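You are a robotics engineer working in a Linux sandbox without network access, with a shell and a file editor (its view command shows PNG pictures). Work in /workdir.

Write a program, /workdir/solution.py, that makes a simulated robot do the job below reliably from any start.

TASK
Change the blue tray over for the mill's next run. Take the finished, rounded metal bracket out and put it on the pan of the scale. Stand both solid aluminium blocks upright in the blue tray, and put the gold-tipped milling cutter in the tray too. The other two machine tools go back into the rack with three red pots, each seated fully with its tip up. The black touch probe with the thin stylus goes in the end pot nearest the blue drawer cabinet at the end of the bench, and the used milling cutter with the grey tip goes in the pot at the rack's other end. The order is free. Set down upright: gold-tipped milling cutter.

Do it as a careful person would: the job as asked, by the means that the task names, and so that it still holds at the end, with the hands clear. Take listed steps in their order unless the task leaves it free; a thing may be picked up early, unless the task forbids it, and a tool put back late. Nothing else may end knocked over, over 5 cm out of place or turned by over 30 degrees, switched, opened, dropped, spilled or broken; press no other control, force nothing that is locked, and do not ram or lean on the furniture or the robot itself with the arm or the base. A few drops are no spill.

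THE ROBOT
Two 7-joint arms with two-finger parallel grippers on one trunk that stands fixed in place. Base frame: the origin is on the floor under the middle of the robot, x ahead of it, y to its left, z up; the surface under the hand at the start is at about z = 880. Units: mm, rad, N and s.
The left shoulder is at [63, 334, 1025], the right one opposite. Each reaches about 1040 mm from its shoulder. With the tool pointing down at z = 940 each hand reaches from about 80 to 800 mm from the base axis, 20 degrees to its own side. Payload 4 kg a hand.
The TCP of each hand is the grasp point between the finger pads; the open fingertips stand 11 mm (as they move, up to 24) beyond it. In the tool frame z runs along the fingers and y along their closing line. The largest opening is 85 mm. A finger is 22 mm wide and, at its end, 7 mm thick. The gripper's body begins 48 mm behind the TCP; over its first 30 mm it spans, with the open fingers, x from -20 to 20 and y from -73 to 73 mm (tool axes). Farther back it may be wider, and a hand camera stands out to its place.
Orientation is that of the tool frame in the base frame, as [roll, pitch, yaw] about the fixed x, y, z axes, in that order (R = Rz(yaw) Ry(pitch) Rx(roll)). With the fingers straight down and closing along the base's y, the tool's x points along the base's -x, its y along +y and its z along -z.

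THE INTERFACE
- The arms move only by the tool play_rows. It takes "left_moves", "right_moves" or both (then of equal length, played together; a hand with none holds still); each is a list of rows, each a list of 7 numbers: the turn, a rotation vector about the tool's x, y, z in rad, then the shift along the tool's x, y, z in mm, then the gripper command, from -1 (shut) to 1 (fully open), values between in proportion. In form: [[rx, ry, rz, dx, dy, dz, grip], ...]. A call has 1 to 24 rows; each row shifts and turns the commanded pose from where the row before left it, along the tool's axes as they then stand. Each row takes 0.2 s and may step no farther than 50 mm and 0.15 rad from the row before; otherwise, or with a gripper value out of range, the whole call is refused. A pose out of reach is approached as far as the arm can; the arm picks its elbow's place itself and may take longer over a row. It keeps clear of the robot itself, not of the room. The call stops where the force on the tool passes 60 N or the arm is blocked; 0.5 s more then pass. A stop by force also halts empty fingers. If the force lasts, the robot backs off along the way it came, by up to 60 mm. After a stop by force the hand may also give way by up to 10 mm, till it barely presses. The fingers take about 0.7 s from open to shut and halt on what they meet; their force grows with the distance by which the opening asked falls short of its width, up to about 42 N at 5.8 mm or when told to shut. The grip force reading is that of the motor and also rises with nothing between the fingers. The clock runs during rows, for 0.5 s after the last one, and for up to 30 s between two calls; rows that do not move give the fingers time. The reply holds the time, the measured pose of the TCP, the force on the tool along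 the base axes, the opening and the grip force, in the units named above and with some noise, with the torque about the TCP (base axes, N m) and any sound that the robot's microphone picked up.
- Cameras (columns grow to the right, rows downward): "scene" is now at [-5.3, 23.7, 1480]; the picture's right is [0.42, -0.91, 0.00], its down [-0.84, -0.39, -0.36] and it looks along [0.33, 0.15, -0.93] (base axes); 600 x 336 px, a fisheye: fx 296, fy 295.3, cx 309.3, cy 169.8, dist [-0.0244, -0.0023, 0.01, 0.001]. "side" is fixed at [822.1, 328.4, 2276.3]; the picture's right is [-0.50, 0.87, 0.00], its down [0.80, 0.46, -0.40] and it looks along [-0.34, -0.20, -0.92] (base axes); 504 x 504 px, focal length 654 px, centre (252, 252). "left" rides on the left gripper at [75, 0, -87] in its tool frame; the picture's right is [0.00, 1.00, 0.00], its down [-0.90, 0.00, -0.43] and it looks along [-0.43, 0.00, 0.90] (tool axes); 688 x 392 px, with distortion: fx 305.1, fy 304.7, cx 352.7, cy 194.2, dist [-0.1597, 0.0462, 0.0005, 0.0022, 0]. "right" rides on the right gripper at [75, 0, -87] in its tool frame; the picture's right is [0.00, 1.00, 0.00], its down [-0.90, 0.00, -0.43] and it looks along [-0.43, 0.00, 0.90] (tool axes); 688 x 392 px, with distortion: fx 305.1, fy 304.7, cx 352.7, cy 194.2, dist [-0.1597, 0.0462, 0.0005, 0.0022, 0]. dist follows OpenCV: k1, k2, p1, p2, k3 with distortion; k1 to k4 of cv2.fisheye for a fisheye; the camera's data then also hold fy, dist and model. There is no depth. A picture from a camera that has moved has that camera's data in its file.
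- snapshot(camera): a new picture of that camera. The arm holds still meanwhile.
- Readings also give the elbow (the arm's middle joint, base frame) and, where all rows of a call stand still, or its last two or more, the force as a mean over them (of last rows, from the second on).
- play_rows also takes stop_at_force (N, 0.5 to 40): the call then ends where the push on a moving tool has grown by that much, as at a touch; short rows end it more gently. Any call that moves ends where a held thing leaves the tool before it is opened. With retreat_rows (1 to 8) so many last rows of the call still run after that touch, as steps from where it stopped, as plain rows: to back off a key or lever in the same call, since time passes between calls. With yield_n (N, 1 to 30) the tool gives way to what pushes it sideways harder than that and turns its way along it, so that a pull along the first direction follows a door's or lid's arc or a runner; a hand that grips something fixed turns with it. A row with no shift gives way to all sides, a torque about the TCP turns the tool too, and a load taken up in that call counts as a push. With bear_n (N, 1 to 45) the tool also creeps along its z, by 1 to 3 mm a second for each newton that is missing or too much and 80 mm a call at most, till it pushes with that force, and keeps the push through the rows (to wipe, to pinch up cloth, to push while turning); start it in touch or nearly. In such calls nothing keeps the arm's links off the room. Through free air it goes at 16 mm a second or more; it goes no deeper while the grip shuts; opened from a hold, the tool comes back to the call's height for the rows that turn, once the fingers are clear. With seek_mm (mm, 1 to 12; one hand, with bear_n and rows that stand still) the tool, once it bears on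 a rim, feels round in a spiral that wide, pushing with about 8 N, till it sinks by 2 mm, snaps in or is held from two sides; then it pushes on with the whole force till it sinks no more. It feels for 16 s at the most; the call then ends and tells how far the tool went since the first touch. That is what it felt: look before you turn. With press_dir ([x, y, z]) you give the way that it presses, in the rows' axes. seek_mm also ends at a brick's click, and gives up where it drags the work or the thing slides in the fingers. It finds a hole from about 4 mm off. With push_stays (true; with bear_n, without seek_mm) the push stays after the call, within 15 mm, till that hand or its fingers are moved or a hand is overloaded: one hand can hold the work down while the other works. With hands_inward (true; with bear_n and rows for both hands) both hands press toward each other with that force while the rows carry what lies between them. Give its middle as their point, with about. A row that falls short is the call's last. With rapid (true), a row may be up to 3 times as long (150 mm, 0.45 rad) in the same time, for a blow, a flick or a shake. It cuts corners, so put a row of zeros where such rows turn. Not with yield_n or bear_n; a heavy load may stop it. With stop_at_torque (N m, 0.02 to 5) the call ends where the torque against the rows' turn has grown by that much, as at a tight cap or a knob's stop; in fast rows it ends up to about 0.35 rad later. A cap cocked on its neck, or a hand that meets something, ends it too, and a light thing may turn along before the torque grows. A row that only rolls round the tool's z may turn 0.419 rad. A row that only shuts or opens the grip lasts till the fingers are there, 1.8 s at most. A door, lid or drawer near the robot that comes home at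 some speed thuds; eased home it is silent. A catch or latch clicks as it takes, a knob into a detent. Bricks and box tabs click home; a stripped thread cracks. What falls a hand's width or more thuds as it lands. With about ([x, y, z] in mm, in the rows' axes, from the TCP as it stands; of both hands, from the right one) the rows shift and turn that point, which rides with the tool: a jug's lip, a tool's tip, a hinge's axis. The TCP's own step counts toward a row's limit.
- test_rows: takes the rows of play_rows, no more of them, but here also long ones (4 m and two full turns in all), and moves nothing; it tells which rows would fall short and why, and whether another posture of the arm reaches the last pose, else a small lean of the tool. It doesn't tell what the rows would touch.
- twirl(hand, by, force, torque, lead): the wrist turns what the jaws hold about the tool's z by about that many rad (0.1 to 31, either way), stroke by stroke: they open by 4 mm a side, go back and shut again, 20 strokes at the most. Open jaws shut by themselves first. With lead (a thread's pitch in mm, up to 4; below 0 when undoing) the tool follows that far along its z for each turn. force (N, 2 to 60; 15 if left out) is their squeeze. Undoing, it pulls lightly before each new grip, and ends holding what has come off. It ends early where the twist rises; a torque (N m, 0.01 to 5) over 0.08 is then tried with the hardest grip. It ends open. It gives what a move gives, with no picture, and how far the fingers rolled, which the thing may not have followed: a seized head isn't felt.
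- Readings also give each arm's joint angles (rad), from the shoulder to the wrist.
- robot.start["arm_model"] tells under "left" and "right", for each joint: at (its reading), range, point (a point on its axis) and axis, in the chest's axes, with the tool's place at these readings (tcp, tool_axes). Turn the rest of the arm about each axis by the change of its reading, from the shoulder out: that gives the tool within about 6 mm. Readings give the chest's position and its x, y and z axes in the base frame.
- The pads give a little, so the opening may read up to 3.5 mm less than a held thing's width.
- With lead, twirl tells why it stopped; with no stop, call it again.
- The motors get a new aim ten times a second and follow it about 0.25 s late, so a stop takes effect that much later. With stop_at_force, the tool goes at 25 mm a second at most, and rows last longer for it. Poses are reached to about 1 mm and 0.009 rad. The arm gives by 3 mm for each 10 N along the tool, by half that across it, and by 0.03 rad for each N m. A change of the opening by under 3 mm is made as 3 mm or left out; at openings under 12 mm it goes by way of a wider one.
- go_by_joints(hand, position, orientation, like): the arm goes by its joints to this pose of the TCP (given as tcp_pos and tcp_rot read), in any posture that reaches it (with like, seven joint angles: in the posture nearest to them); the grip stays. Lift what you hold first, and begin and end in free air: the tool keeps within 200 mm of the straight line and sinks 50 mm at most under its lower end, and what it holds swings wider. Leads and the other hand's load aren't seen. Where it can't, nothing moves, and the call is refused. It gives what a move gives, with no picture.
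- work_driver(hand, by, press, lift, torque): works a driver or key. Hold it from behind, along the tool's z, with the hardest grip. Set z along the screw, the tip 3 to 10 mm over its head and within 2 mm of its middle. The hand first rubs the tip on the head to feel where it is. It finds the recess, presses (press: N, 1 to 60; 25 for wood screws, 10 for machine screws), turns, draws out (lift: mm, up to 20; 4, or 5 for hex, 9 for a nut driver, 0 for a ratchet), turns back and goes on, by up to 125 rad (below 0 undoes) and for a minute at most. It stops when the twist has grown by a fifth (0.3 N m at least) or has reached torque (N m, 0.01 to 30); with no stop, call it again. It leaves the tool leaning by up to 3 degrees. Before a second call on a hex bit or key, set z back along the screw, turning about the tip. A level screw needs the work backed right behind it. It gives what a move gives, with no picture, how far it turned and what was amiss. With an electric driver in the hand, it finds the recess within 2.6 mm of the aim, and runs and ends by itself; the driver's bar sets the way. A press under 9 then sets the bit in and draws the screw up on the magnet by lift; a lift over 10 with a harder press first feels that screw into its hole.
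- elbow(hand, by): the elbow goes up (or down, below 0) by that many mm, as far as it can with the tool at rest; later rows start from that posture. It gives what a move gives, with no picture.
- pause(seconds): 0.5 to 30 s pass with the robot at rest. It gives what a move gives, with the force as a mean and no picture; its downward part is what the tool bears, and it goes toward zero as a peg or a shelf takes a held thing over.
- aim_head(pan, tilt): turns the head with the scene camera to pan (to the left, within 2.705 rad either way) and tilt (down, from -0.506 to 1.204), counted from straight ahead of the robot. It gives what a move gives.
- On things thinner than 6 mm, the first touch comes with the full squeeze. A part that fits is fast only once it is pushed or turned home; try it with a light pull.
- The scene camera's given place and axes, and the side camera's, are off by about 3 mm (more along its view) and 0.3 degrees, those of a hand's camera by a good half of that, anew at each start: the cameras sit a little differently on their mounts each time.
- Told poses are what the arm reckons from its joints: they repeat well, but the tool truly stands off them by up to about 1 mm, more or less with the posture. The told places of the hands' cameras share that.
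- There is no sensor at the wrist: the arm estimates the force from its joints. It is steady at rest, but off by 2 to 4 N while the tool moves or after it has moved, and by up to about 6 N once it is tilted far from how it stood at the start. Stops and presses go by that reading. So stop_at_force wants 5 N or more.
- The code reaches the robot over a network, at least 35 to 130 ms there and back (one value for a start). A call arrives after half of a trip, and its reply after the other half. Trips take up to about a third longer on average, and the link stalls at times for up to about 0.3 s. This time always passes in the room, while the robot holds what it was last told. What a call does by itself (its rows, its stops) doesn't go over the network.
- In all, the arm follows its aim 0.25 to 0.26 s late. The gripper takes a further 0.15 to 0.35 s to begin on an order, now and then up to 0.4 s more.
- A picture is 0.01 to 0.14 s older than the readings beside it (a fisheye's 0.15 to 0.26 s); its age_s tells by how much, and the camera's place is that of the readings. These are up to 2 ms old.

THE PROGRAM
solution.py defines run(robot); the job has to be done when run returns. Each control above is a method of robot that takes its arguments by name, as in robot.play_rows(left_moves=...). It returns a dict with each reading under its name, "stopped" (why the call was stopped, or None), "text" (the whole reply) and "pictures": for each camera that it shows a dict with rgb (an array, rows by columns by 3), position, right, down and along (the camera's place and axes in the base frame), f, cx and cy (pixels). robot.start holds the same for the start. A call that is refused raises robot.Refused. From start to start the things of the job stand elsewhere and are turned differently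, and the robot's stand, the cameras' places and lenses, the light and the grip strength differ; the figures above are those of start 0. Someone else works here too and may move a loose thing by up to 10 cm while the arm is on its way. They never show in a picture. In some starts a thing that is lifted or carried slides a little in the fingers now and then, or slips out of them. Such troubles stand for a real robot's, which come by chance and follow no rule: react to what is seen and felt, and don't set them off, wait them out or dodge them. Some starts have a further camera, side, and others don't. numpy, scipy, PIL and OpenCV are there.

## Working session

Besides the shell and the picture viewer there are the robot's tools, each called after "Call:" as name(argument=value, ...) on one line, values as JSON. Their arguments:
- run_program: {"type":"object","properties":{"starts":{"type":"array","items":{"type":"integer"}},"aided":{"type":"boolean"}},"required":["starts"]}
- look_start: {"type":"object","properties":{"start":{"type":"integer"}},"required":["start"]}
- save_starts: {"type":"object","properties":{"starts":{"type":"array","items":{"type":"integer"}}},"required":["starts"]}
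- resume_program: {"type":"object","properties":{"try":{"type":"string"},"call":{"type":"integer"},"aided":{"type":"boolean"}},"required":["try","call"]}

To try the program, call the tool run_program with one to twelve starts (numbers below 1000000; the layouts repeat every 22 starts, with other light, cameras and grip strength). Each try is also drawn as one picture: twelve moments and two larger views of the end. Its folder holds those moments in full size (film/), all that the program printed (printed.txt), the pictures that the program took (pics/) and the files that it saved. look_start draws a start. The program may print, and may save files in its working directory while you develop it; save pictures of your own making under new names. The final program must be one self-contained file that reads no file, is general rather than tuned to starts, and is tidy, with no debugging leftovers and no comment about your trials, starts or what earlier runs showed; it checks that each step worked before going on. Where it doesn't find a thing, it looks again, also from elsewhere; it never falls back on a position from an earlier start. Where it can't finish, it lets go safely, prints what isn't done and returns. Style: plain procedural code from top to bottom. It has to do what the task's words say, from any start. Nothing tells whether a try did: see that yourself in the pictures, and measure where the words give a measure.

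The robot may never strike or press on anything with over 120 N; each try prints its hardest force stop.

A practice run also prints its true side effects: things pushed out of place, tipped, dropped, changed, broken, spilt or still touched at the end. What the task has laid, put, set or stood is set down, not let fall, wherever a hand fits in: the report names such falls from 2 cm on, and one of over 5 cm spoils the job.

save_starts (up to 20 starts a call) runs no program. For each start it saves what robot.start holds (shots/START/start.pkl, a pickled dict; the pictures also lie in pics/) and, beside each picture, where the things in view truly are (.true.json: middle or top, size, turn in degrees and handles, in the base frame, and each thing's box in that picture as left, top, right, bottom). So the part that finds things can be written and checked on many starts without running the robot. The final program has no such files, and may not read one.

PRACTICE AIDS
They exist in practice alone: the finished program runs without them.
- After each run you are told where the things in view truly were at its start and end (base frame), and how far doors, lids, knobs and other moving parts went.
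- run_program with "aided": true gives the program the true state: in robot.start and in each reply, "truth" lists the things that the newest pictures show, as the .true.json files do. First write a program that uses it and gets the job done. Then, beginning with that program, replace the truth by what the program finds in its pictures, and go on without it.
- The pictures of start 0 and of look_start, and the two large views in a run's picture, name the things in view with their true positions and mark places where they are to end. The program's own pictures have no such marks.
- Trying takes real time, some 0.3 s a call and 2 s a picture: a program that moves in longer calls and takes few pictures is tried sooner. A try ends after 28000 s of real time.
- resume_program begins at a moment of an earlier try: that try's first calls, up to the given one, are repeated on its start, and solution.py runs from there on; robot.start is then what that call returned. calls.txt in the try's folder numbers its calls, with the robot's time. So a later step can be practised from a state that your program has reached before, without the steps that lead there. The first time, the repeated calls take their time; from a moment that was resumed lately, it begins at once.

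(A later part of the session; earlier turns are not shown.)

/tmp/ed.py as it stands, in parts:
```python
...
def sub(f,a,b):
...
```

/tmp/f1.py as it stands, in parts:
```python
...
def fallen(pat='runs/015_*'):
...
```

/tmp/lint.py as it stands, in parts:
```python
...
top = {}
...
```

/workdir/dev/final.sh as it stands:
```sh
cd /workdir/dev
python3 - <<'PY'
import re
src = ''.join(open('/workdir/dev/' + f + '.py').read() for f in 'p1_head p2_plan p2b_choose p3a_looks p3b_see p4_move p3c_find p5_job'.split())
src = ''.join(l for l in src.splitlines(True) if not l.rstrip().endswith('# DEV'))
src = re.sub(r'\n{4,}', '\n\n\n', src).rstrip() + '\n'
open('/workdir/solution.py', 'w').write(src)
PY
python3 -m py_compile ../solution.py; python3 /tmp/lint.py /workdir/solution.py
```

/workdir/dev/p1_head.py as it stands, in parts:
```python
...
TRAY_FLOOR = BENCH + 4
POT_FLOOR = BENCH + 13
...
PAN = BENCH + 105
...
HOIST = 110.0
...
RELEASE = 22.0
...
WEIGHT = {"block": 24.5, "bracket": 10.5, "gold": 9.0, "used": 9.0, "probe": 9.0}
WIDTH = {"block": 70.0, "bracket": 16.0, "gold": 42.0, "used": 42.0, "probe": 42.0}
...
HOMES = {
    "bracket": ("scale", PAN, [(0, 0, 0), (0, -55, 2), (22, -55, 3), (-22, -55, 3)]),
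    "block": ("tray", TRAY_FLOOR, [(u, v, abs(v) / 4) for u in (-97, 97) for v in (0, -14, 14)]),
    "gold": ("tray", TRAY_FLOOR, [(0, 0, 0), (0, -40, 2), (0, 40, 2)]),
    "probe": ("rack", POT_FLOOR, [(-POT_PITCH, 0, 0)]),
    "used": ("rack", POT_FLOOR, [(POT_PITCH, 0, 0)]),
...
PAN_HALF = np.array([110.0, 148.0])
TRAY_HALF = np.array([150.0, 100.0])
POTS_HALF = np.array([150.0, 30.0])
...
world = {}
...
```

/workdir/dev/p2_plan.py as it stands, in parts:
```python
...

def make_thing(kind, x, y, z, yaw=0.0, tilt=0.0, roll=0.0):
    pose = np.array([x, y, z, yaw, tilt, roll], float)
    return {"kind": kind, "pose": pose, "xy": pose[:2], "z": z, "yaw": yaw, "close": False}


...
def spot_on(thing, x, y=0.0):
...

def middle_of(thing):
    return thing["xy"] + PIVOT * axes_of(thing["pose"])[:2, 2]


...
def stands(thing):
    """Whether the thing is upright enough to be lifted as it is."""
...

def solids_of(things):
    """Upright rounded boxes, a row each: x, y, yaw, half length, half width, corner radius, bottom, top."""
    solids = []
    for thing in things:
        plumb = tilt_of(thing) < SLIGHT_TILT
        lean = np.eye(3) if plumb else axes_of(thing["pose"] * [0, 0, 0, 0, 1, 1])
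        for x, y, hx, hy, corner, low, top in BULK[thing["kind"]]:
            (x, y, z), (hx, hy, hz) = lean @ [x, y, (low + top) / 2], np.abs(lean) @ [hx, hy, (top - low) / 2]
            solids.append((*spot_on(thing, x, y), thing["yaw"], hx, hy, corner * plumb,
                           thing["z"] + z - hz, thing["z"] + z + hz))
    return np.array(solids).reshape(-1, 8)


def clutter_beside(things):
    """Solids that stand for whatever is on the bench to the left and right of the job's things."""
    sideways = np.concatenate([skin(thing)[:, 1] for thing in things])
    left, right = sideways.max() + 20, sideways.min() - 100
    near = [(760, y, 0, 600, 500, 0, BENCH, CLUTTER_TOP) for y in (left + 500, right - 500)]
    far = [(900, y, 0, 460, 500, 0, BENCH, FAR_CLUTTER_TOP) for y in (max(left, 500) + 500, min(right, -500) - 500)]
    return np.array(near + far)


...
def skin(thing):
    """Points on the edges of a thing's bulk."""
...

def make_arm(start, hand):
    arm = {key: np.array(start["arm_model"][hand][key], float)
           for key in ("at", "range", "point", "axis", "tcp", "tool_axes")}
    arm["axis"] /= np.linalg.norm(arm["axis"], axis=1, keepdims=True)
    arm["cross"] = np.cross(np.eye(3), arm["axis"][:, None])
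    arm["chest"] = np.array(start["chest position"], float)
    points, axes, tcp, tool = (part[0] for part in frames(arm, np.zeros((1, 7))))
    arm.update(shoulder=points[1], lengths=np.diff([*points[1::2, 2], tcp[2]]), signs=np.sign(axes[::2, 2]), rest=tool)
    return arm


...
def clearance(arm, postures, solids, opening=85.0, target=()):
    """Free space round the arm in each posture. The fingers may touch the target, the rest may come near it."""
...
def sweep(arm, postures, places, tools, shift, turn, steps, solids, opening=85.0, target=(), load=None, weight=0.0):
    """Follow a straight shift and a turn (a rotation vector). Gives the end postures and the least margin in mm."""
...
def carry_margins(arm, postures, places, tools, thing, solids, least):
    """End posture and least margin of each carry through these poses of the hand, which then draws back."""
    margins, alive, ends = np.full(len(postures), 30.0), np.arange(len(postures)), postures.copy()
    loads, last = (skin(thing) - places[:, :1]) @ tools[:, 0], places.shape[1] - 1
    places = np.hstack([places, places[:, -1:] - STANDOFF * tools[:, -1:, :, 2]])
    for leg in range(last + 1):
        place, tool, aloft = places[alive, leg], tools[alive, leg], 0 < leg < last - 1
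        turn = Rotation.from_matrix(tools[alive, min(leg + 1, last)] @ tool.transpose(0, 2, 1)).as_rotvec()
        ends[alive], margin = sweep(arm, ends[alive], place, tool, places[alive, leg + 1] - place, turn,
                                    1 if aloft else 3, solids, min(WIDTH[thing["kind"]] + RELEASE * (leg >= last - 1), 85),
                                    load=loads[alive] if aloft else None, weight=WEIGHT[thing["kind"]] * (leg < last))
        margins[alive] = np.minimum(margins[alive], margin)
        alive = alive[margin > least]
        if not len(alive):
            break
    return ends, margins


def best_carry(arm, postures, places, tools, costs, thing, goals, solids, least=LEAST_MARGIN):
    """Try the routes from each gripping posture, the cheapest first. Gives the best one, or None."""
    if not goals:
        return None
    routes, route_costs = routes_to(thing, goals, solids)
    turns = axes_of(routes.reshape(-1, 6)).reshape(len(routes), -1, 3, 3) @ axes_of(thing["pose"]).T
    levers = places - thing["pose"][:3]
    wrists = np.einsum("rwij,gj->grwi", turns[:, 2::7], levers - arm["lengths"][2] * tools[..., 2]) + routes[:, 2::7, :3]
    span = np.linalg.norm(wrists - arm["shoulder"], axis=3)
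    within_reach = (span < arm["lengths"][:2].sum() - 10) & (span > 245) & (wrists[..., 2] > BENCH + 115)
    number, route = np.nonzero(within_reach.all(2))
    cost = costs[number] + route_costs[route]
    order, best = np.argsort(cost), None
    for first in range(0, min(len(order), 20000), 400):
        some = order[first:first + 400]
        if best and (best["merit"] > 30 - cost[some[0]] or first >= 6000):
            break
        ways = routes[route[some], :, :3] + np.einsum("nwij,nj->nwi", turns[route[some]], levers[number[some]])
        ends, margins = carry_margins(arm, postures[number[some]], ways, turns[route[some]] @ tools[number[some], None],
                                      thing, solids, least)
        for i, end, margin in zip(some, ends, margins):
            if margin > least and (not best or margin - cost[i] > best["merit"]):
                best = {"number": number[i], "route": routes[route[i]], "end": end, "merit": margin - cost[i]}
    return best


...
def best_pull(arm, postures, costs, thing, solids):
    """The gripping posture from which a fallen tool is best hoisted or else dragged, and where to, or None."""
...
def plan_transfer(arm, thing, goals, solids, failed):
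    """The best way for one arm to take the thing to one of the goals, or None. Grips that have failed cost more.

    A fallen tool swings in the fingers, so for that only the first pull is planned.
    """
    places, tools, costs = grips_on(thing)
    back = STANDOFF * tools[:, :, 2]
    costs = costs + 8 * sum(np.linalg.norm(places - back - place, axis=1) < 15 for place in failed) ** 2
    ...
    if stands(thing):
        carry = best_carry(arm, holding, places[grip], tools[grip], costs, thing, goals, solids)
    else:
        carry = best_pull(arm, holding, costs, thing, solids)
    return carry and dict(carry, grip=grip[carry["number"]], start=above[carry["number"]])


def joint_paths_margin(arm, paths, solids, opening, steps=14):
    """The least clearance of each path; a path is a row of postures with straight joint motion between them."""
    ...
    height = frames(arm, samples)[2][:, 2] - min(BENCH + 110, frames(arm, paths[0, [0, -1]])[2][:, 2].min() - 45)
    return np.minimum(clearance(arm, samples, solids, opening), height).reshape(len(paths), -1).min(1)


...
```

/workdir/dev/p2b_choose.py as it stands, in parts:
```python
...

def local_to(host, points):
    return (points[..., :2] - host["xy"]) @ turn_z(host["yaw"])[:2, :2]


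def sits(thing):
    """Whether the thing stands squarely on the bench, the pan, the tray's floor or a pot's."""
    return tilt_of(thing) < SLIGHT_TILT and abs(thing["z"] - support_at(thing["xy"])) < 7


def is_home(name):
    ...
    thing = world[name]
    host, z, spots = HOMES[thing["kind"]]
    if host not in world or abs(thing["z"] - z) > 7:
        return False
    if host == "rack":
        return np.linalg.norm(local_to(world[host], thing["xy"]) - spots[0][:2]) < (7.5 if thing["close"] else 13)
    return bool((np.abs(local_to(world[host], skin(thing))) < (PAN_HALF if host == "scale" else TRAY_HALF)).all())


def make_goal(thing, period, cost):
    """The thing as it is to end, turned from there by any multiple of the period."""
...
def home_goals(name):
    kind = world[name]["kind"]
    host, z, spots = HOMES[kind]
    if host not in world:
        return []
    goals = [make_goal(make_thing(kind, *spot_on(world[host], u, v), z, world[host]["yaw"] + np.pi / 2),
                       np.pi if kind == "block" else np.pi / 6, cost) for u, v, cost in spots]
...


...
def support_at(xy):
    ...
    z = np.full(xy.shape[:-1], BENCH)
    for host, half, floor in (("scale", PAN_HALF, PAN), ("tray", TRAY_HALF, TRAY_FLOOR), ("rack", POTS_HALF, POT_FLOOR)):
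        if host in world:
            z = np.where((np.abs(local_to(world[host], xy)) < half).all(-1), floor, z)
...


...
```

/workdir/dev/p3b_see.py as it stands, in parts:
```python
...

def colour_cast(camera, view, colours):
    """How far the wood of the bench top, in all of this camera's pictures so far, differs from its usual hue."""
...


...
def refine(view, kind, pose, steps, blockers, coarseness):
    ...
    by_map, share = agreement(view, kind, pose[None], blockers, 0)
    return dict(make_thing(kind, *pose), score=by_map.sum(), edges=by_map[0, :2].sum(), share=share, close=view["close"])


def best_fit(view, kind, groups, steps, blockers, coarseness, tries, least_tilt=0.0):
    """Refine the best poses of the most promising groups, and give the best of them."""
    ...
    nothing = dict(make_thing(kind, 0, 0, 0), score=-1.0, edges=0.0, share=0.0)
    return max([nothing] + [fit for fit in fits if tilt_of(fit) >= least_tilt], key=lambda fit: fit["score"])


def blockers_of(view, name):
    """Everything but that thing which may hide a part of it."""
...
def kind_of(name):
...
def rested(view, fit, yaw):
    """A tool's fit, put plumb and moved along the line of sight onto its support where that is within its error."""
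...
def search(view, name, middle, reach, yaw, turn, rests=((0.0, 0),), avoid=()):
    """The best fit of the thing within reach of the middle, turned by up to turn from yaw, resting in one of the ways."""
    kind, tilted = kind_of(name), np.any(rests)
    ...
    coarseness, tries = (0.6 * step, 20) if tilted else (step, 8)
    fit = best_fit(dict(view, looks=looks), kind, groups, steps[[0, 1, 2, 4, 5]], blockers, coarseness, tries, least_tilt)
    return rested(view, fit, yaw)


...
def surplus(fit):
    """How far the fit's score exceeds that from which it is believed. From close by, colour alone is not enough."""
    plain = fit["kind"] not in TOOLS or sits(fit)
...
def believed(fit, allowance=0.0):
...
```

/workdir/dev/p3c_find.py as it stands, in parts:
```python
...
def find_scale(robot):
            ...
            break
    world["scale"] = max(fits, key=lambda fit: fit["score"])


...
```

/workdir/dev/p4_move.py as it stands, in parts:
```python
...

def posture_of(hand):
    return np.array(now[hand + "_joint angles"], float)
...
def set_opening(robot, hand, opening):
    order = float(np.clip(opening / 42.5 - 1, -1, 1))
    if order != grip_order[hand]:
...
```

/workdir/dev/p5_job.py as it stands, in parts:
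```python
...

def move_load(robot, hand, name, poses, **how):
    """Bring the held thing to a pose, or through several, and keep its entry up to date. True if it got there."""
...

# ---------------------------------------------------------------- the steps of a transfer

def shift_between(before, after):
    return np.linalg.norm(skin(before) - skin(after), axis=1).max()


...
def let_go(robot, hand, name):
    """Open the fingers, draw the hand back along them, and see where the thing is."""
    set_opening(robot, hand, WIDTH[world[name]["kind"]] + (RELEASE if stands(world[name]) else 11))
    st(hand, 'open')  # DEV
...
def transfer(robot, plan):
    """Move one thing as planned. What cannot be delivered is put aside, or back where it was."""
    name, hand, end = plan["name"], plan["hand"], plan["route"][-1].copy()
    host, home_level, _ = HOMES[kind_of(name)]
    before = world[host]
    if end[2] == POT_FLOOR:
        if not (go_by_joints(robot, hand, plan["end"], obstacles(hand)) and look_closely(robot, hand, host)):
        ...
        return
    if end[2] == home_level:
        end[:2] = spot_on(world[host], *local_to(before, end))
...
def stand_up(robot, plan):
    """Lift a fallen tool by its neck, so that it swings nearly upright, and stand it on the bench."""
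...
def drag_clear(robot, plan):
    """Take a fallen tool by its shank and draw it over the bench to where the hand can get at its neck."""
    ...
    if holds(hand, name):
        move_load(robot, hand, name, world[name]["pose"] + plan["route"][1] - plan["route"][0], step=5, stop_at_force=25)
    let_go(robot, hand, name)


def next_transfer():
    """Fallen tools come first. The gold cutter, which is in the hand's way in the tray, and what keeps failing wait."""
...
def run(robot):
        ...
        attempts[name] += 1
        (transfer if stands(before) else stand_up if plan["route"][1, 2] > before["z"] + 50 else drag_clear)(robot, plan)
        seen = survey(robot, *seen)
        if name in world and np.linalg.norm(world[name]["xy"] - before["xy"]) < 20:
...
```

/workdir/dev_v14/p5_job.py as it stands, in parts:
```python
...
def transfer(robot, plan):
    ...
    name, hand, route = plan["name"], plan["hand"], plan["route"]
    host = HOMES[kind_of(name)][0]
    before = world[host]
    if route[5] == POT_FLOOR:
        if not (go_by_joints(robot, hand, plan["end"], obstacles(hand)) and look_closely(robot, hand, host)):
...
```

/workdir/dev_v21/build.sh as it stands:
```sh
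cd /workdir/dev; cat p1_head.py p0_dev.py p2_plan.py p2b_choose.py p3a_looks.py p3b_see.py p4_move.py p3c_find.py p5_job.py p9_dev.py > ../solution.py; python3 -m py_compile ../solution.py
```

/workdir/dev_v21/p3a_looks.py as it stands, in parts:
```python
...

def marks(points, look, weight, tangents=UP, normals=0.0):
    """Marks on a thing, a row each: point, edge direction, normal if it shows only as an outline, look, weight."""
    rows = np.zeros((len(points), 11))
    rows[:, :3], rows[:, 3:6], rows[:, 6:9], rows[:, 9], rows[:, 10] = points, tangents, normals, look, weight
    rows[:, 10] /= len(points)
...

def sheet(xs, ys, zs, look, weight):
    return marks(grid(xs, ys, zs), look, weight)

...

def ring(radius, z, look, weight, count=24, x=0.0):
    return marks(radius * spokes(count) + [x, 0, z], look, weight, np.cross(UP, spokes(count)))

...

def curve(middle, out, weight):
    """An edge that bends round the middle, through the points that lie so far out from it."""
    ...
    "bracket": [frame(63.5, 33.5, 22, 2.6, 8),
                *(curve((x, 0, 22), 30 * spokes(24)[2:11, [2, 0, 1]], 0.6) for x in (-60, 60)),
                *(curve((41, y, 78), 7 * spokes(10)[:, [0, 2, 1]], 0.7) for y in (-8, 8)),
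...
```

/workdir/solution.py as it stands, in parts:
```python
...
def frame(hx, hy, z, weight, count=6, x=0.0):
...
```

```bash
cd /workdir; cp -r dev dev_v23; cat /tmp/ed.py; cat > /tmp/t1.py <<'EOF'
exec(open('/tmp/ed.py').read())
import re
def take(f, name):
    s = open(f).read()
    m = re.search(r'^def %s\(.*?(?=^\S(?<!\))|\Z)' % name, s[:], re.S | re.M)
    start = s.index('def %s(' % name)
    m = re.search(r'\n\n\n(?=\S)|\Z', s[start:])
    body = s[start:start + m.start()].rstrip('\n')
    rest = s[:start] + s[start + m.end():]
    open(f, 'w').write(rest.rstrip('\n') + '\n')
    return body
def put(f, body, before):
    s = open(f).read(); i = s.index('def %s(' % before)
    open(f, 'w').write(s[:i] + body + '\n\n\n' + s[i:])
def mv(name, f, g, before): put(g, take(f, name), before)
mv('skin', 'p2_plan.py', 'p2_plan.py', 'solids_of')
mv('nudged', 'p3b_see.py', 'p2_plan.py', 'spot_on')
mv('local_to', 'p2b_choose.py', 'p2_plan.py', 'middle_of')
mv('kind_of', 'p3b_see.py', 'p2_plan.py', 'make_thing')
mv('frames', 'p2_plan.py', 'p2_plan.py', 'make_arm')
mv('pose_of', 'p4_move.py', 'p2_plan.py', 'frames')
mv('posture_of', 'p4_move.py', 'p2_plan.py', 'frames')
mv('support_at', 'p2b_choose.py', 'p2b_choose.py', 'sits')
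mv('stood', 'p2b_choose.py', 'p2b_choose.py', 'sits')
mv('project', 'p3b_see.py', 'p3b_see.py', 'colour_cast')
mv('surplus', 'p3b_see.py', 'p3b_see.py', 'blockers_of')
mv('believed', 'p3b_see.py', 'p3b_see.py', 'blockers_of')
mv('holds', 'p5_job.py', 'p5_job.py', 'move_load')

sub('p2_plan.py', '''        ends[alive], margin = sweep(arm, ends[alive], place, tool, places[alive, leg + 1] - place, turn,
                                    1 if aloft else 3, solids, min(WIDTH[thing["kind"]] + RELEASE * (leg >= last - 1), 85),
                                    load=loads[alive] if aloft else None, weight=WEIGHT[thing["kind"]] * (leg < last))
''', '''        opening = min(WIDTH[thing["kind"]] + RELEASE * (leg >= last - 1), WIDE_OPEN)
        ends[alive], margin = sweep(arm, ends[alive], place, tool, places[alive, leg + 1] - place, turn,
                                    1 if aloft else 3, solids, opening, load=loads[alive] if aloft else None,
                                    weight=WEIGHT[thing["kind"]] * (leg < last))
''')
sub('p2_plan.py', '''    wrists = np.einsum("rwij,gj->grwi", turns[:, 2::7], levers - arm["lengths"][2] * tools[..., 2]) + routes[:, 2::7, :3]
''', '''    to_wrists = levers - arm["lengths"][2] * tools[..., 2]
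    wrists = np.einsum("rwij,gj->grwi", turns[:, 2::7], to_wrists) + routes[:, 2::7, :3]
''')
sub('p2b_choose.py', '''    for host, half, floor in (("scale", PAN_HALF, PAN), ("tray", TRAY_HALF, TRAY_FLOOR), ("rack", POTS_HALF, POT_FLOOR)):
''', '''    for host, (floor, half) in FLOORS.items():
''')
sub('p2b_choose.py', '''    host, z, spots = HOMES[thing["kind"]]
    if host not in world or abs(thing["z"] - z) > 7:
''', '''    host, spots = HOMES[thing["kind"]]
    floor, half = FLOORS[host]
    if host not in world or abs(thing["z"] - floor) > 7:
''')
sub('p2b_choose.py', '''< (PAN_HALF if host == "scale" else TRAY_HALF)).all())''', '''< half).all())''')
sub('p2b_choose.py', '''    host, z, spots = HOMES[kind]
''', '''    host, spots = HOMES[kind]
''')
sub('p2b_choose.py', '''*spot_on(world[host], u, v), z, world[host]["yaw"] + np.pi / 2),''', '''*spot_on(world[host], u, v), FLOORS[host][0], world[host]["yaw"] + np.pi / 2),''')
sub('p3b_see.py', '''    return dict(make_thing(kind, *pose), score=by_map.sum(), edges=by_map[0, :2].sum(), share=share, close=view["close"])
''', '''    return dict(make_thing(kind, *pose), score=by_map.sum(), edges=by_map[0, :2].sum(), share=share,
                close=view["close"])
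''')
sub('p3b_see.py', '''    """The best fit of the thing within reach of the middle, turned by up to turn from yaw, resting in one of the ways."""''',
 '''    """The best fit of the thing within reach of the middle, turned by up to turn from yaw, in one of the rests."""''')
sub('p3b_see.py', '''    fit = best_fit(dict(view, looks=looks), kind, groups, steps[[0, 1, 2, 4, 5]], blockers, coarseness, tries, least_tilt)
    return rested(view, fit, yaw)
''', '''    view, steps = dict(view, looks=looks), steps[[0, 1, 2, 4, 5]]
    return rested(view, best_fit(view, kind, groups, steps, blockers, coarseness, tries, least_tilt), yaw)
''')
sub('p5_job.py', '''        move_load(robot, hand, name, world[name]["pose"] + plan["route"][1] - plan["route"][0], step=5, stop_at_force=25)
''', '''        end = world[name]["pose"] + plan["route"][1] - plan["route"][0]
        move_load(robot, hand, name, end, step=5, stop_at_force=25)
''')
sub('p5_job.py', '''        (transfer if stands(before) else stand_up if plan["route"][1, 2] > before["z"] + 50 else drag_clear)(robot, plan)
''', '''        if stands(before):
            transfer(robot, plan)
        elif plan["route"][1, 2] > before["z"] + HOIST / 2:
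            stand_up(robot, plan)
        else:
            drag_clear(robot, plan)
''')
sub('p5_job.py', '''    host, home_level, _ = HOMES[kind_of(name)]
    before = world[host]
''', '''    host = HOMES[kind_of(name)][0]
    before = world.get(host)
''')
sub('p5_job.py', '''    if end[2] == home_level:''', '''    if end[2] == FLOORS[host][0]:''')
sub('p2_plan.py', '''        carry = best_carry(arm, holding, places[grip], tools[grip], costs, thing, goals, solids)
    else:
        carry = best_pull(arm, holding, costs, thing, solids)
    return carry and dict(carry, grip=grip[carry["number"]], start=above[carry["number"]])
''', '''        plan = best_carry(arm, holding, places[grip], tools[grip], costs, thing, goals, solids)
    else:
        plan = best_pull(arm, holding, costs, thing, solids)
    return plan and dict(plan, grip=grip[plan["number"]], start=above[plan["number"]])
''')
sub('p2_plan.py', '''    sideways = np.concatenate([skin(thing)[:, 1] for thing in things])
''', '''    sideways = np.concatenate([skin(thing)[:, 1] for thing in things] or [[0.0]])
''')
s = open('p3a_looks.py').read()
s = s.replace('def curve(', 'def arc(').replace('*(curve(', '*(arc(')
s = s.replace('points, look, weight', 'points, cue, weight').replace('normals, look, weight', 'normals, cue, weight').replace('outline, look, weight', 'outline, cue, weight')
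s = s.replace('zs, look, weight', 'zs, cue, weight').replace('zs), look, weight', 'zs), cue, weight').replace('z, look, weight', 'z, cue, weight').replace('z], look, weight', 'z], cue, weight')
open('p3a_looks.py', 'w').write(s)
sub('p3c_find.py', '''    world["scale"] = max(fits, key=lambda fit: fit["score"])
''', '''    best = max(fits, key=score_of)
    world["scale"] = dict(best, doubted=not believed(best))
''')
sub('p3b_see.py', '''key=lambda fit: fit["score"])''', '''key=score_of)''')
put('p3b_see.py', 'def score_of(fit):\n    return fit["score"]', 'best_fit')
EOF
python3 /tmp/t1.py; grep -n '\b85\b\|85\.0' dev/p[1-5]*.py | grep -v p3_truth | cut -c1-170
```

```text
import os; os.chdir('/workdir/dev')
def sub(f,a,b):
    s=open(f).read(); assert s.count(a)==1,(f,a,s.count(a)); open(f,'w').write(s.replace(a,b))
def cut(f,a,b,new):
    s=open(f).read(); i=s.index(a); j=s.index(b,i) if b else len(s); open(f,'w').write(s[:i]+new+s[j:])
dev/p1_head.py:47:SLANTED = [(0.62, 0, 85, 6), (0.78, 0, 84, 8), (0.95, 0, 84, 11), (1.15, 0, 83, 15)]
dev/p1_head.py:55:NECK = 85.0
dev/p2_plan.py:214:    half, tip = opening / 2, 24 - 13 * (opening / 85) ** 3
dev/p2_plan.py:239:def clearance(arm, postures, solids, opening=85.0, target=()):
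dev/p2_plan.py:252:def sweep(arm, postures, places, tools, shift, turn, steps, solids, opening=85.0, target=(), load=None, weight=0.0):
dev/p2_plan.py:287:    return 85.0 if stands(thing) else 30.0
dev/p2_plan.py:447:    if joint_paths_margin(arm, direct, solids, 85.0, 40)[0] >= wanted:
dev/p2_plan.py:450:    for shares in ([0.5], [0.3, 0.7], [0.15, 0.5, 0.85]):
dev/p2_plan.py:456:        margins = np.minimum(joint_paths_margin(arm, paths, solids, 85.0), wanted)
dev/p5_job.py:37:    set_opening(robot, hand, 85 if stands(aimed) else 53)
dev/p5_job.py:61:        set_opening(robot, hand, 85)
dev/p5_job.py:151:    set_opening(robot, hand, 85)
```

```bash
cd /workdir/dev; cat > p1_head.py <<'EOF'
"""Change the blue tray over: bracket onto the scale, blocks and gold cutter into the tray, other tools into the rack.

The things are found by fitting models of their edges and colours to the pictures: roughly with the head's camera,
then closely with a hand's. Each round plans one transfer with a model of the arms, carries it out, and surveys the
bench again, so that whatever has been moved, has slipped or has fallen is dealt with in a later round.

Lengths are in mm, angles in rad, places in the base frame. A thing is a dict: its kind and the pose of its foot
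(x, y, z, yaw, tilt, roll), with xy, z and yaw also by name, and whether it has been measured from close by.
"""
from itertools import product

import cv2
import numpy as np
from scipy.spatial.transform import Rotation, Slerp

# ---------------------------------------------------------------- the bench and its things

UP = np.array([0.0, 0.0, 1.0])
BENCH = 880.0
TRAY_FLOOR = BENCH + 4
POT_FLOOR = BENCH + 13
POT_RIM = BENCH + 46
PAN = BENCH + 105
CLUTTER_TOP = BENCH + 215
FAR_CLUTTER_TOP = BENCH + 400
POT_PITCH = 120.0

TOOLS = ("gold", "used", "probe")
BLOCKS = ("first block", "second block")
FIXTURES = ("scale", "rack")
SEARCH_ORDER = ("scale", "tray", "rack", "gold", "probe", *BLOCKS, "used", "bracket")
ORDER = ("bracket", *BLOCKS, "used", "probe", "gold")

# Bulk of each kind in its own axes: middle x, y, half length, half width, corner radius, bottom, top.
HOLDER = [(0, 0, 23, 23, 23, 0, 32), (0, 0, 31.5, 31.5, 31.5, 32, 53), (0, 0, 20, 20, 20, 53, 95)]
BULK = {
    "scale": [(30, 0, 170, 160, 0, 0, 104), (-142, 0, 14, 18, 0, 0, 320), (-140, 0, 20, 90, 0, 312, 418)],
    "tray": [(0, 100.5, 154, 4, 0, 0, 60), (0, -100.5, 154, 4, 0, 0, 60),
             (150.5, 0, 4, 104, 0, 0, 60), (-150.5, 0, 4, 104, 0, 0, 60)],
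    "rack": [(0, 0, 190, 50, 0, 0, 10)] + [(x, 0, 36.5, 36.5, 36.5, 10, 45) for x in (-POT_PITCH, 0, POT_PITCH)],
    "bracket": [(0, 0, 64, 33, 0, 0, 22), (0, 0, 60, 18, 0, 22, 46), (30, 0, 30, 8, 0, 46, 72),
                (42, 0, 13, 8, 0, 72, 91)],
    "block": [(0, 0, 65, 35, 0, 0, 100)],
    "gold": HOLDER + [(0, 0, 7, 7, 7, 95, 142)],
    "used": HOLDER + [(0, 0, 7, 7, 7, 95, 142)],
    "probe": HOLDER + [(0, 0, 16, 16, 16, 95, 120), (0, 0, 2, 2, 2, 120, 156)],
}
WEIGHT = {"block": 24.5, "bracket": 10.5, "gold": 9.0, "used": 9.0, "probe": 9.0}
WIDTH = {"block": 70.0, "bracket": 16.0, "gold": 42.0, "used": 42.0, "probe": 42.0}

# Heights over a thing's foot: of the point that it is turned about, and of a tool's neck.
PIVOT = 70.0
NECK = 85.0

# The things that take others: the height of the floor that they offer, and its half length and half width.
FLOORS = {"scale": (PAN, (110, 148)), "tray": (TRAY_FLOOR, (150, 100)), "rack": (POT_FLOOR, (150, 30))}

# Where each kind belongs: the thing that takes it, and spots on that with their cost.
# The rack's x points away from the cabinet.
HOMES = {
    "bracket": ("scale", [(0, 0, 0), (0, -55, 2), (22, -55, 3), (-22, -55, 3)]),
    "block": ("tray", [(u, v, abs(v) / 4) for u in (-97, 97) for v in (0, -14, 14)]),
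    "gold": ("tray", [(0, 0, 0), (0, -40, 2), (0, 40, 2)]),
    "probe": ("rack", [(-POT_PITCH, 0, 0)]),
    "used": ("rack", [(POT_PITCH, 0, 0)]),
}

# Up to the first tilt a thing counts as plumb, beyond the second as fallen.
SLIGHT_TILT = 0.1
MOST_TILT = 0.5

# ---------------------------------------------------------------- the robot and its ways of handling

HANDS = ("left", "right")
WIDE_OPEN = 85.0
HEAD_MAST = (0, 0, 0, 55, 45, 30, 800, 1560)

# Balls that cover the hand behind its fingers, in tool axes: x, y, z, radius.
HAND_BALLS = np.array([
    (0, 0, -68, 20), (0, 0, -108, 40), (0, 0, -145, 42), (0, 0, -185, 42), (0, 0, -225, 42), (0, 0, -268, 48),
    (80, 0, -92, 26), (64, 24, -136, 30), (64, -24, -136, 30), (-40, 0, -86, 20), (-40, 0, -112, 20),
    (0, 52, -80, 21), (0, -52, -80, 21)], float)

# Weights of the links in N: the joints that each lies between (7 is the TCP), how far along, and the weight.
LINK_WEIGHTS = [(1, 3, 0.24, 11.4), (1, 3, 0.78, 11.4), (3, 5, 0.24, 9.1), (3, 5, 0.87, 6.6),
                (5, 7, 0.15, 6.6), (5, 7, 0.44, 4.9), (5, 7, 0.68, 9.8)]
TORQUE_LIMITS = np.array([34.3, 34.3, 34.3, 34.3, 8.0, 8.0, 8.0])

# Ways to take each kind: lean of the hand from straight down, grip point along the thing's x and over its foot, cost.
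SLANTED = [(0.62, 0, 85, 6), (0.78, 0, 84, 8), (0.95, 0, 84, 11), (1.15, 0, 83, 15)]
GRIPS = {
    "block": [(0.0, 0, 78, 0), (0.26, 0, 79, 3), (0.52, 0, 81, 6), (0.68, 0, 86, 9)],
    "bracket": [(0.0, 8, 77, 0), (0.26, 8, 78, 3), (0.52, 8, 79, 6), (0.78, 8, 80, 9)],
    "gold": SLANTED + [(0.0, 0, 99, 25), (0.35, 0, 97, 25)],
    "used": SLANTED + [(0.0, 0, 99, 25), (0.35, 0, 97, 25)],
    "probe": SLANTED,
}

# A fallen tool: where and at what lean it is held for dragging, the room that it needs along its axis, how high it is
# lifted by its neck, and the tilt at which it then hangs.
DRAG_GRIPS = [*product([12.0], (0.95, 0.6, 0.15, -0.25)), *product([NECK], (-0.45, -0.8, -1.1))]
SPINE_RADII = np.array([25, 30, 35, 30, 25, 22, 15, 10])
HOIST = 110.0
HANGING_TILT = 0.55

# How far a load keeps over what it passes, how far the hand stands back from a grip, and how far it opens to let go.
HEADROOM = {"block": 28.0, "bracket": 22.0, "gold": 20.0, "used": 20.0, "probe": 20.0}
STANDOFF = 105.0
RELEASE = 22.0

# A plan's merit is its least margin in mm less its costs.
LEAST_MARGIN = 8.0
FAIR_MERIT = -4.0
CURVE = np.linspace(0, 1, 21)[:, None]
VIA_SPREAD = np.array([0.3, 0.25, 0.3, 0.25, 0.2, 0.2, 0.1])
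MOST_TRANSFERS = 45

# ---------------------------------------------------------------- searching the pictures

# The middle and the half size of the area searched, places to look from, and how far a thing may have been moved.
WORKSPACE = np.array([[580.0, 0.0], [430.0, 850.0]])
LOOKOUTS = np.array(list(product((420.0, 780.0), (-420.0, 0.0, 380.0))))
STRAY = 130.0

# For each kind: the spacing of the places tried in a picture, and the score from which a fit is believed.
SEARCH_STEP = {"scale": 16, "tray": 16, "rack": 16, "block": 10, "bracket": 8, "gold": 6, "used": 6, "probe": 6}
SURE = {"scale": 0.42, "tray": 0.48, "rack": 0.42, "block": 0.5, "bracket": 0.33, "gold": 0.42, "used": 0.42,
        "probe": 0.41}
SURE_COCKED = 0.48
SURE_FALLEN = 0.3
SURE_EDGES = 0.12
CLEAR_SCORE = 0.56

# Ways in which a dropped tool may rest: its tilt, and the height of its lowest point over the support.
COCKED = list(product((0.0, 0.17, 0.34), (0, 15, 33)))
FALLEN = list(product((1.83, 1.52, 1.2, 0.9, 0.6), [0]))

# The hue of the bench top (logarithms of red, green and blue over green), and where a hand's camera sees best.
WOOD = np.array([0.15, 0.0, -0.2])
FOCUS = np.array([-97.0, 0.0, 273.0])

# ---------------------------------------------------------------- what the program knows as it goes

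now = {}
arms = {}
world = {}
landmarks = {}
wood_hues = {camera: np.zeros((40, 3)) for camera in (*HANDS, "scene")}
ruled_out = {name: [] for name in SEARCH_ORDER}
given_up = set()
setbacks = {hand: [] for hand in HANDS}
attempts = {name: 0 for name in ORDER}
grip_order = {hand: 1.0 for hand in HANDS}
EOF
cat > /tmp/t2.py <<'EOF'
exec(open('/tmp/ed.py').read())
import re
for f in ['p3c_find.py', 'p5_job.py', 'p2_plan.py', 'p3b_see.py', 'p2b_choose.py']:
    s = open(f).read(); s = re.sub(r'\bNAMES\b', 'SEARCH_ORDER', s); open(f, 'w').write(s)
sub('p2_plan.py', '(opening / 85) ** 3', '(opening / WIDE_OPEN) ** 3')
sub('p2_plan.py', 'def clearance(arm, postures, solids, opening=85.0, target=()):', 'def clearance(arm, postures, solids, opening=WIDE_OPEN, target=()):')
sub('p2_plan.py', 'steps, solids, opening=85.0, target=(), load=None, weight=0.0):', 'steps, solids, opening, target=(), load=None, weight=0.0):')
sub('p2_plan.py', 'return 85.0 if stands', 'return WIDE_OPEN if stands')
sub('p2_plan.py', 'def joint_paths_margin(arm, paths, solids, opening, steps=14):', 'def joint_paths_margin(arm, paths, solids, steps):')
sub('p2_plan.py', 'clearance(arm, samples, solids, opening), height)', 'clearance(arm, samples, solids), height)')
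sub('p2_plan.py', 'joint_paths_margin(arm, direct, solids, 85.0, 40)', 'joint_paths_margin(arm, direct, solids, 40)')
sub('p2_plan.py', 'joint_paths_margin(arm, paths, solids, 85.0), wanted', 'joint_paths_margin(arm, paths, solids, 14), wanted')
sub('p5_job.py', 'hand, 85 if stands(aimed) else 53)', 'hand, WIDE_OPEN if stands(aimed) else WIDTH[name] + RELEASE / 2)')
s = open('p5_job.py').read(); s = s.replace('set_opening(robot, hand, 85)', 'set_opening(robot, hand, WIDE_OPEN)'); open('p5_job.py', 'w').write(s)
sub('p5_job.py', '(RELEASE if stands(world[name]) else 11))', '(RELEASE if stands(world[name]) else RELEASE / 2))')
sub('p4_move.py', 'np.clip(opening / 42.5 - 1, -1, 1)', 'np.clip(2 * opening / WIDE_OPEN - 1, -1, 1)')
sub('p2b_choose.py', '''    goals = [make_goal(make_thing(kind, *spot_on(world[host], u, v), FLOORS[host][0], world[host]["yaw"] + np.pi / 2),
                       np.pi if kind == "block" else np.pi / 6, cost) for u, v, cost in spots]
''', '''    floor, yaw, period = FLOORS[host][0], world[host]["yaw"] + np.pi / 2, np.pi if kind == "block" else np.pi / 6
    goals = [make_goal(make_thing(kind, *spot_on(world[host], u, v), floor, yaw), period, cost) for u, v, cost in spots]
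''')
EOF
python3 /tmp/t2.py; sh final.sh; grep -n '^def \|^# ---' ../solution.py | awk -F'[ (]' '{printf "%s ", $2=="----------------------------------------------------------------" ? "\n["$3"]" : $2}'; echo; python3 - <<'EOF'
import ast
t = ast.parse(open('/workdir/solution.py').read())
print([f.name for f in t.body if isinstance(f, ast.FunctionDef) and not ast.get_docstring(f) and f.end_lineno - f.lineno > 2])
EOF
```

```text
unused top []
undefined top x
undefined top u
undefined top v
undefined top camera
undefined top name
undefined top hand
undefined top kind
undefined top parts
1579 lines

[the] 
[the] 
[searching] 
[what] 
[geometry] turn_z grid wrap hand_axes kind_of make_thing axes_of at_height nudged spot_on local_to middle_of tilt_of stands skin solids_of clutter_beside flat_distance distance 
[arm] pose_of posture_of frames make_arm settle joint_room strain zyz postures_for finger_balls link_balls carried arm_solids clearance 
[planning] sweep grips_on room_for_fingers curves_to routes_to carry_margins best_carry drags_of best_pull plan_transfer joint_paths_margin plan_joint_path 
[choosing] obstacles support_at stood sits is_home make_goal has_room home_goals bench_goals merit_of best_transfer best_homing best_relay best_clearing choose_transfer 
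[what] marks lines frame sheet spokes ring flank arc 
[fitting] soft project colour_cast make_view blurred_maps hidden expected_marks agreement refine score_of best_fit surplus believed blockers_of rested search search_round changed_places 
[moving] command glide set_opening go_by_joints rest_posture park 
[finding] look discover relocate look_closely look_at_load look_at_swing hover_over find_scale find_cabinet needs_closer_look find_dropped find_missing survey margin_of_move holds move_load 
[the] shift_between fingers_round reach_for plan_carry carry lower_by_touch feel_for_pot set_down deliver put_aside let_go transfer stand_up drag_clear next_transfer run 
['flat_distance', 'distance', 'make_arm', 'zyz', 'finger_balls', 'arm_solids', 'obstacles', 'is_home', 'home_goals', 'set_opening', 'margin_of_move', 'plan_carry', 'run']
```

```bash
cd /workdir/dev; cat > /tmp/t3.py <<'EOF'
exec(open('/tmp/ed.py').read())
def doc(f, name, text):
    s = open(f).read(); i = s.index('def %s(' % name); j = s.index(':\n', i) + 2
    open(f, 'w').write(s[:j] + '    """%s"""\n' % text + s[j:])
doc('p2_plan.py', 'flat_distance', 'How far each point is from the solid as seen from above; below zero inside it.')
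doc('p2_plan.py', 'distance', 'How far each point is from the nearest of the solids; below zero inside one.')
doc('p2_plan.py', 'make_arm', "The robot's model of the arm, with its shoulder, its lengths and its tool's axes when it points straight up.")
doc('p2_plan.py', 'zyz', 'The angles about z, y and z that make up each turn, with the middle one of the sign of flip.')
doc('p2_plan.py', 'finger_balls', 'Balls that cover the fingers at that opening, in tool axes: x, y, z, radius.')
doc('p2_plan.py', 'arm_solids', 'Solids that cover the arm in that posture.')
doc('p2b_choose.py', 'obstacles', 'All that this hand has to keep clear of, but for one thing.')
doc('p2b_choose.py', 'is_home', 'Whether the thing, as last seen, stands upright and fully seated where it belongs.')
doc('p2b_choose.py', 'home_goals', 'The free spots where the thing belongs.')
doc('p5_job.py', 'margin_of_move', "The least margin of the hand's straight way to a pose at the thing.")
doc('p5_job.py', 'plan_carry', 'A route for the held thing to one of the goals, or None.')
sub('p5_job.py', '''

# ---------------------------------------------------------------- the steps of a transfer

def shift_between''', '''

def shift_between''')
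s = open('p5_job.py').read(); open('p5_job.py', 'w').write('\n\n# ---------------------------------------------------------------- the steps of a transfer\n\n' + s.lstrip('\n'))
sub('p5_job.py', '''def next_transfer():''', '''# ---------------------------------------------------------------- the job

def next_transfer():''')
EOF
python3 /tmp/t3.py; sh final.sh | grep -v 'undefined top'; sed -n '/^def find_scale/,/^def find_cabinet/p' ../solution.py; tail -48 ../solution.py
```

```text
unused top []
1592 lines
def find_scale(robot):
    """Find the one tall thing near the arms before they move."""
    fits = []
    for pan in (0.6, -0.6, 0.9, 0.2):
        command(robot, "aim_head", pan=pan, tilt=0.9)
        fits.append(search(look(robot, "scene"), "scale", *WORKSPACE, 0.0, 0.6))
        if believed(fits[-1]):
            break
    best = max(fits, key=score_of)
    world["scale"] = dict(best, doubted=not believed(best))


def find_cabinet(robot):
    if not reach_for(robot, plan):
        return
    set_opening(robot, hand, 0)
    if holds(hand, name):
        end = world[name]["pose"] + plan["route"][1] - plan["route"][0]
        move_load(robot, hand, name, end, step=5, stop_at_force=25)
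    let_go(robot, hand, name)


# ---------------------------------------------------------------- the job

def next_transfer():
    """Fallen tools come first. The gold cutter, which is in the hand's way in the tray, and what keeps failing wait."""
    left = [name for name in ORDER if name in world and not is_home(name)]
    ranks = {name: attempts[name] // 5 - (not stands(world[name])) for name in left}
    if "gold" in left and stands(world["gold"]) and {"bracket", *BLOCKS} & set(left):
        ranks["gold"] += 1
    plans = (choose_transfer([name for name in left if ranks[name] == rank]) for rank in sorted(set(ranks.values())))
    return next(filter(None, plans), None)


def run(robot):
    now.update(robot.start)
    arms.update({hand: make_arm(robot.start, hand) for hand in HANDS})
    find_scale(robot)
    park(robot)
    find_cabinet(robot)
    command(robot, "aim_head", pan=0.1, tilt=0.9)
    park(robot)
    discover(look(robot, "scene"), "scale")
    seen = survey(robot)
    for _ in range(MOST_TRANSFERS):
        plan = next_transfer()
        if not plan:
            break
        name, before = plan["name"], world[plan["name"]]
        attempts[name] += 1
        if stands(before):
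            transfer(robot, plan)
        elif plan["route"][1, 2] > before["z"] + HOIST / 2:
            stand_up(robot, plan)
        else:
            drag_clear(robot, plan)
        seen = survey(robot, *seen)
        if name in world and np.linalg.norm(world[name]["xy"] - before["xy"]) < 20:
            setbacks[plan["hand"]].append(frames(arms[plan["hand"]], plan["start"][None])[2][0])
    left = [name for name in ORDER if not is_home(name)]
    print("Not done: " + ", ".join(left) if left else "The tray is changed over.")
```

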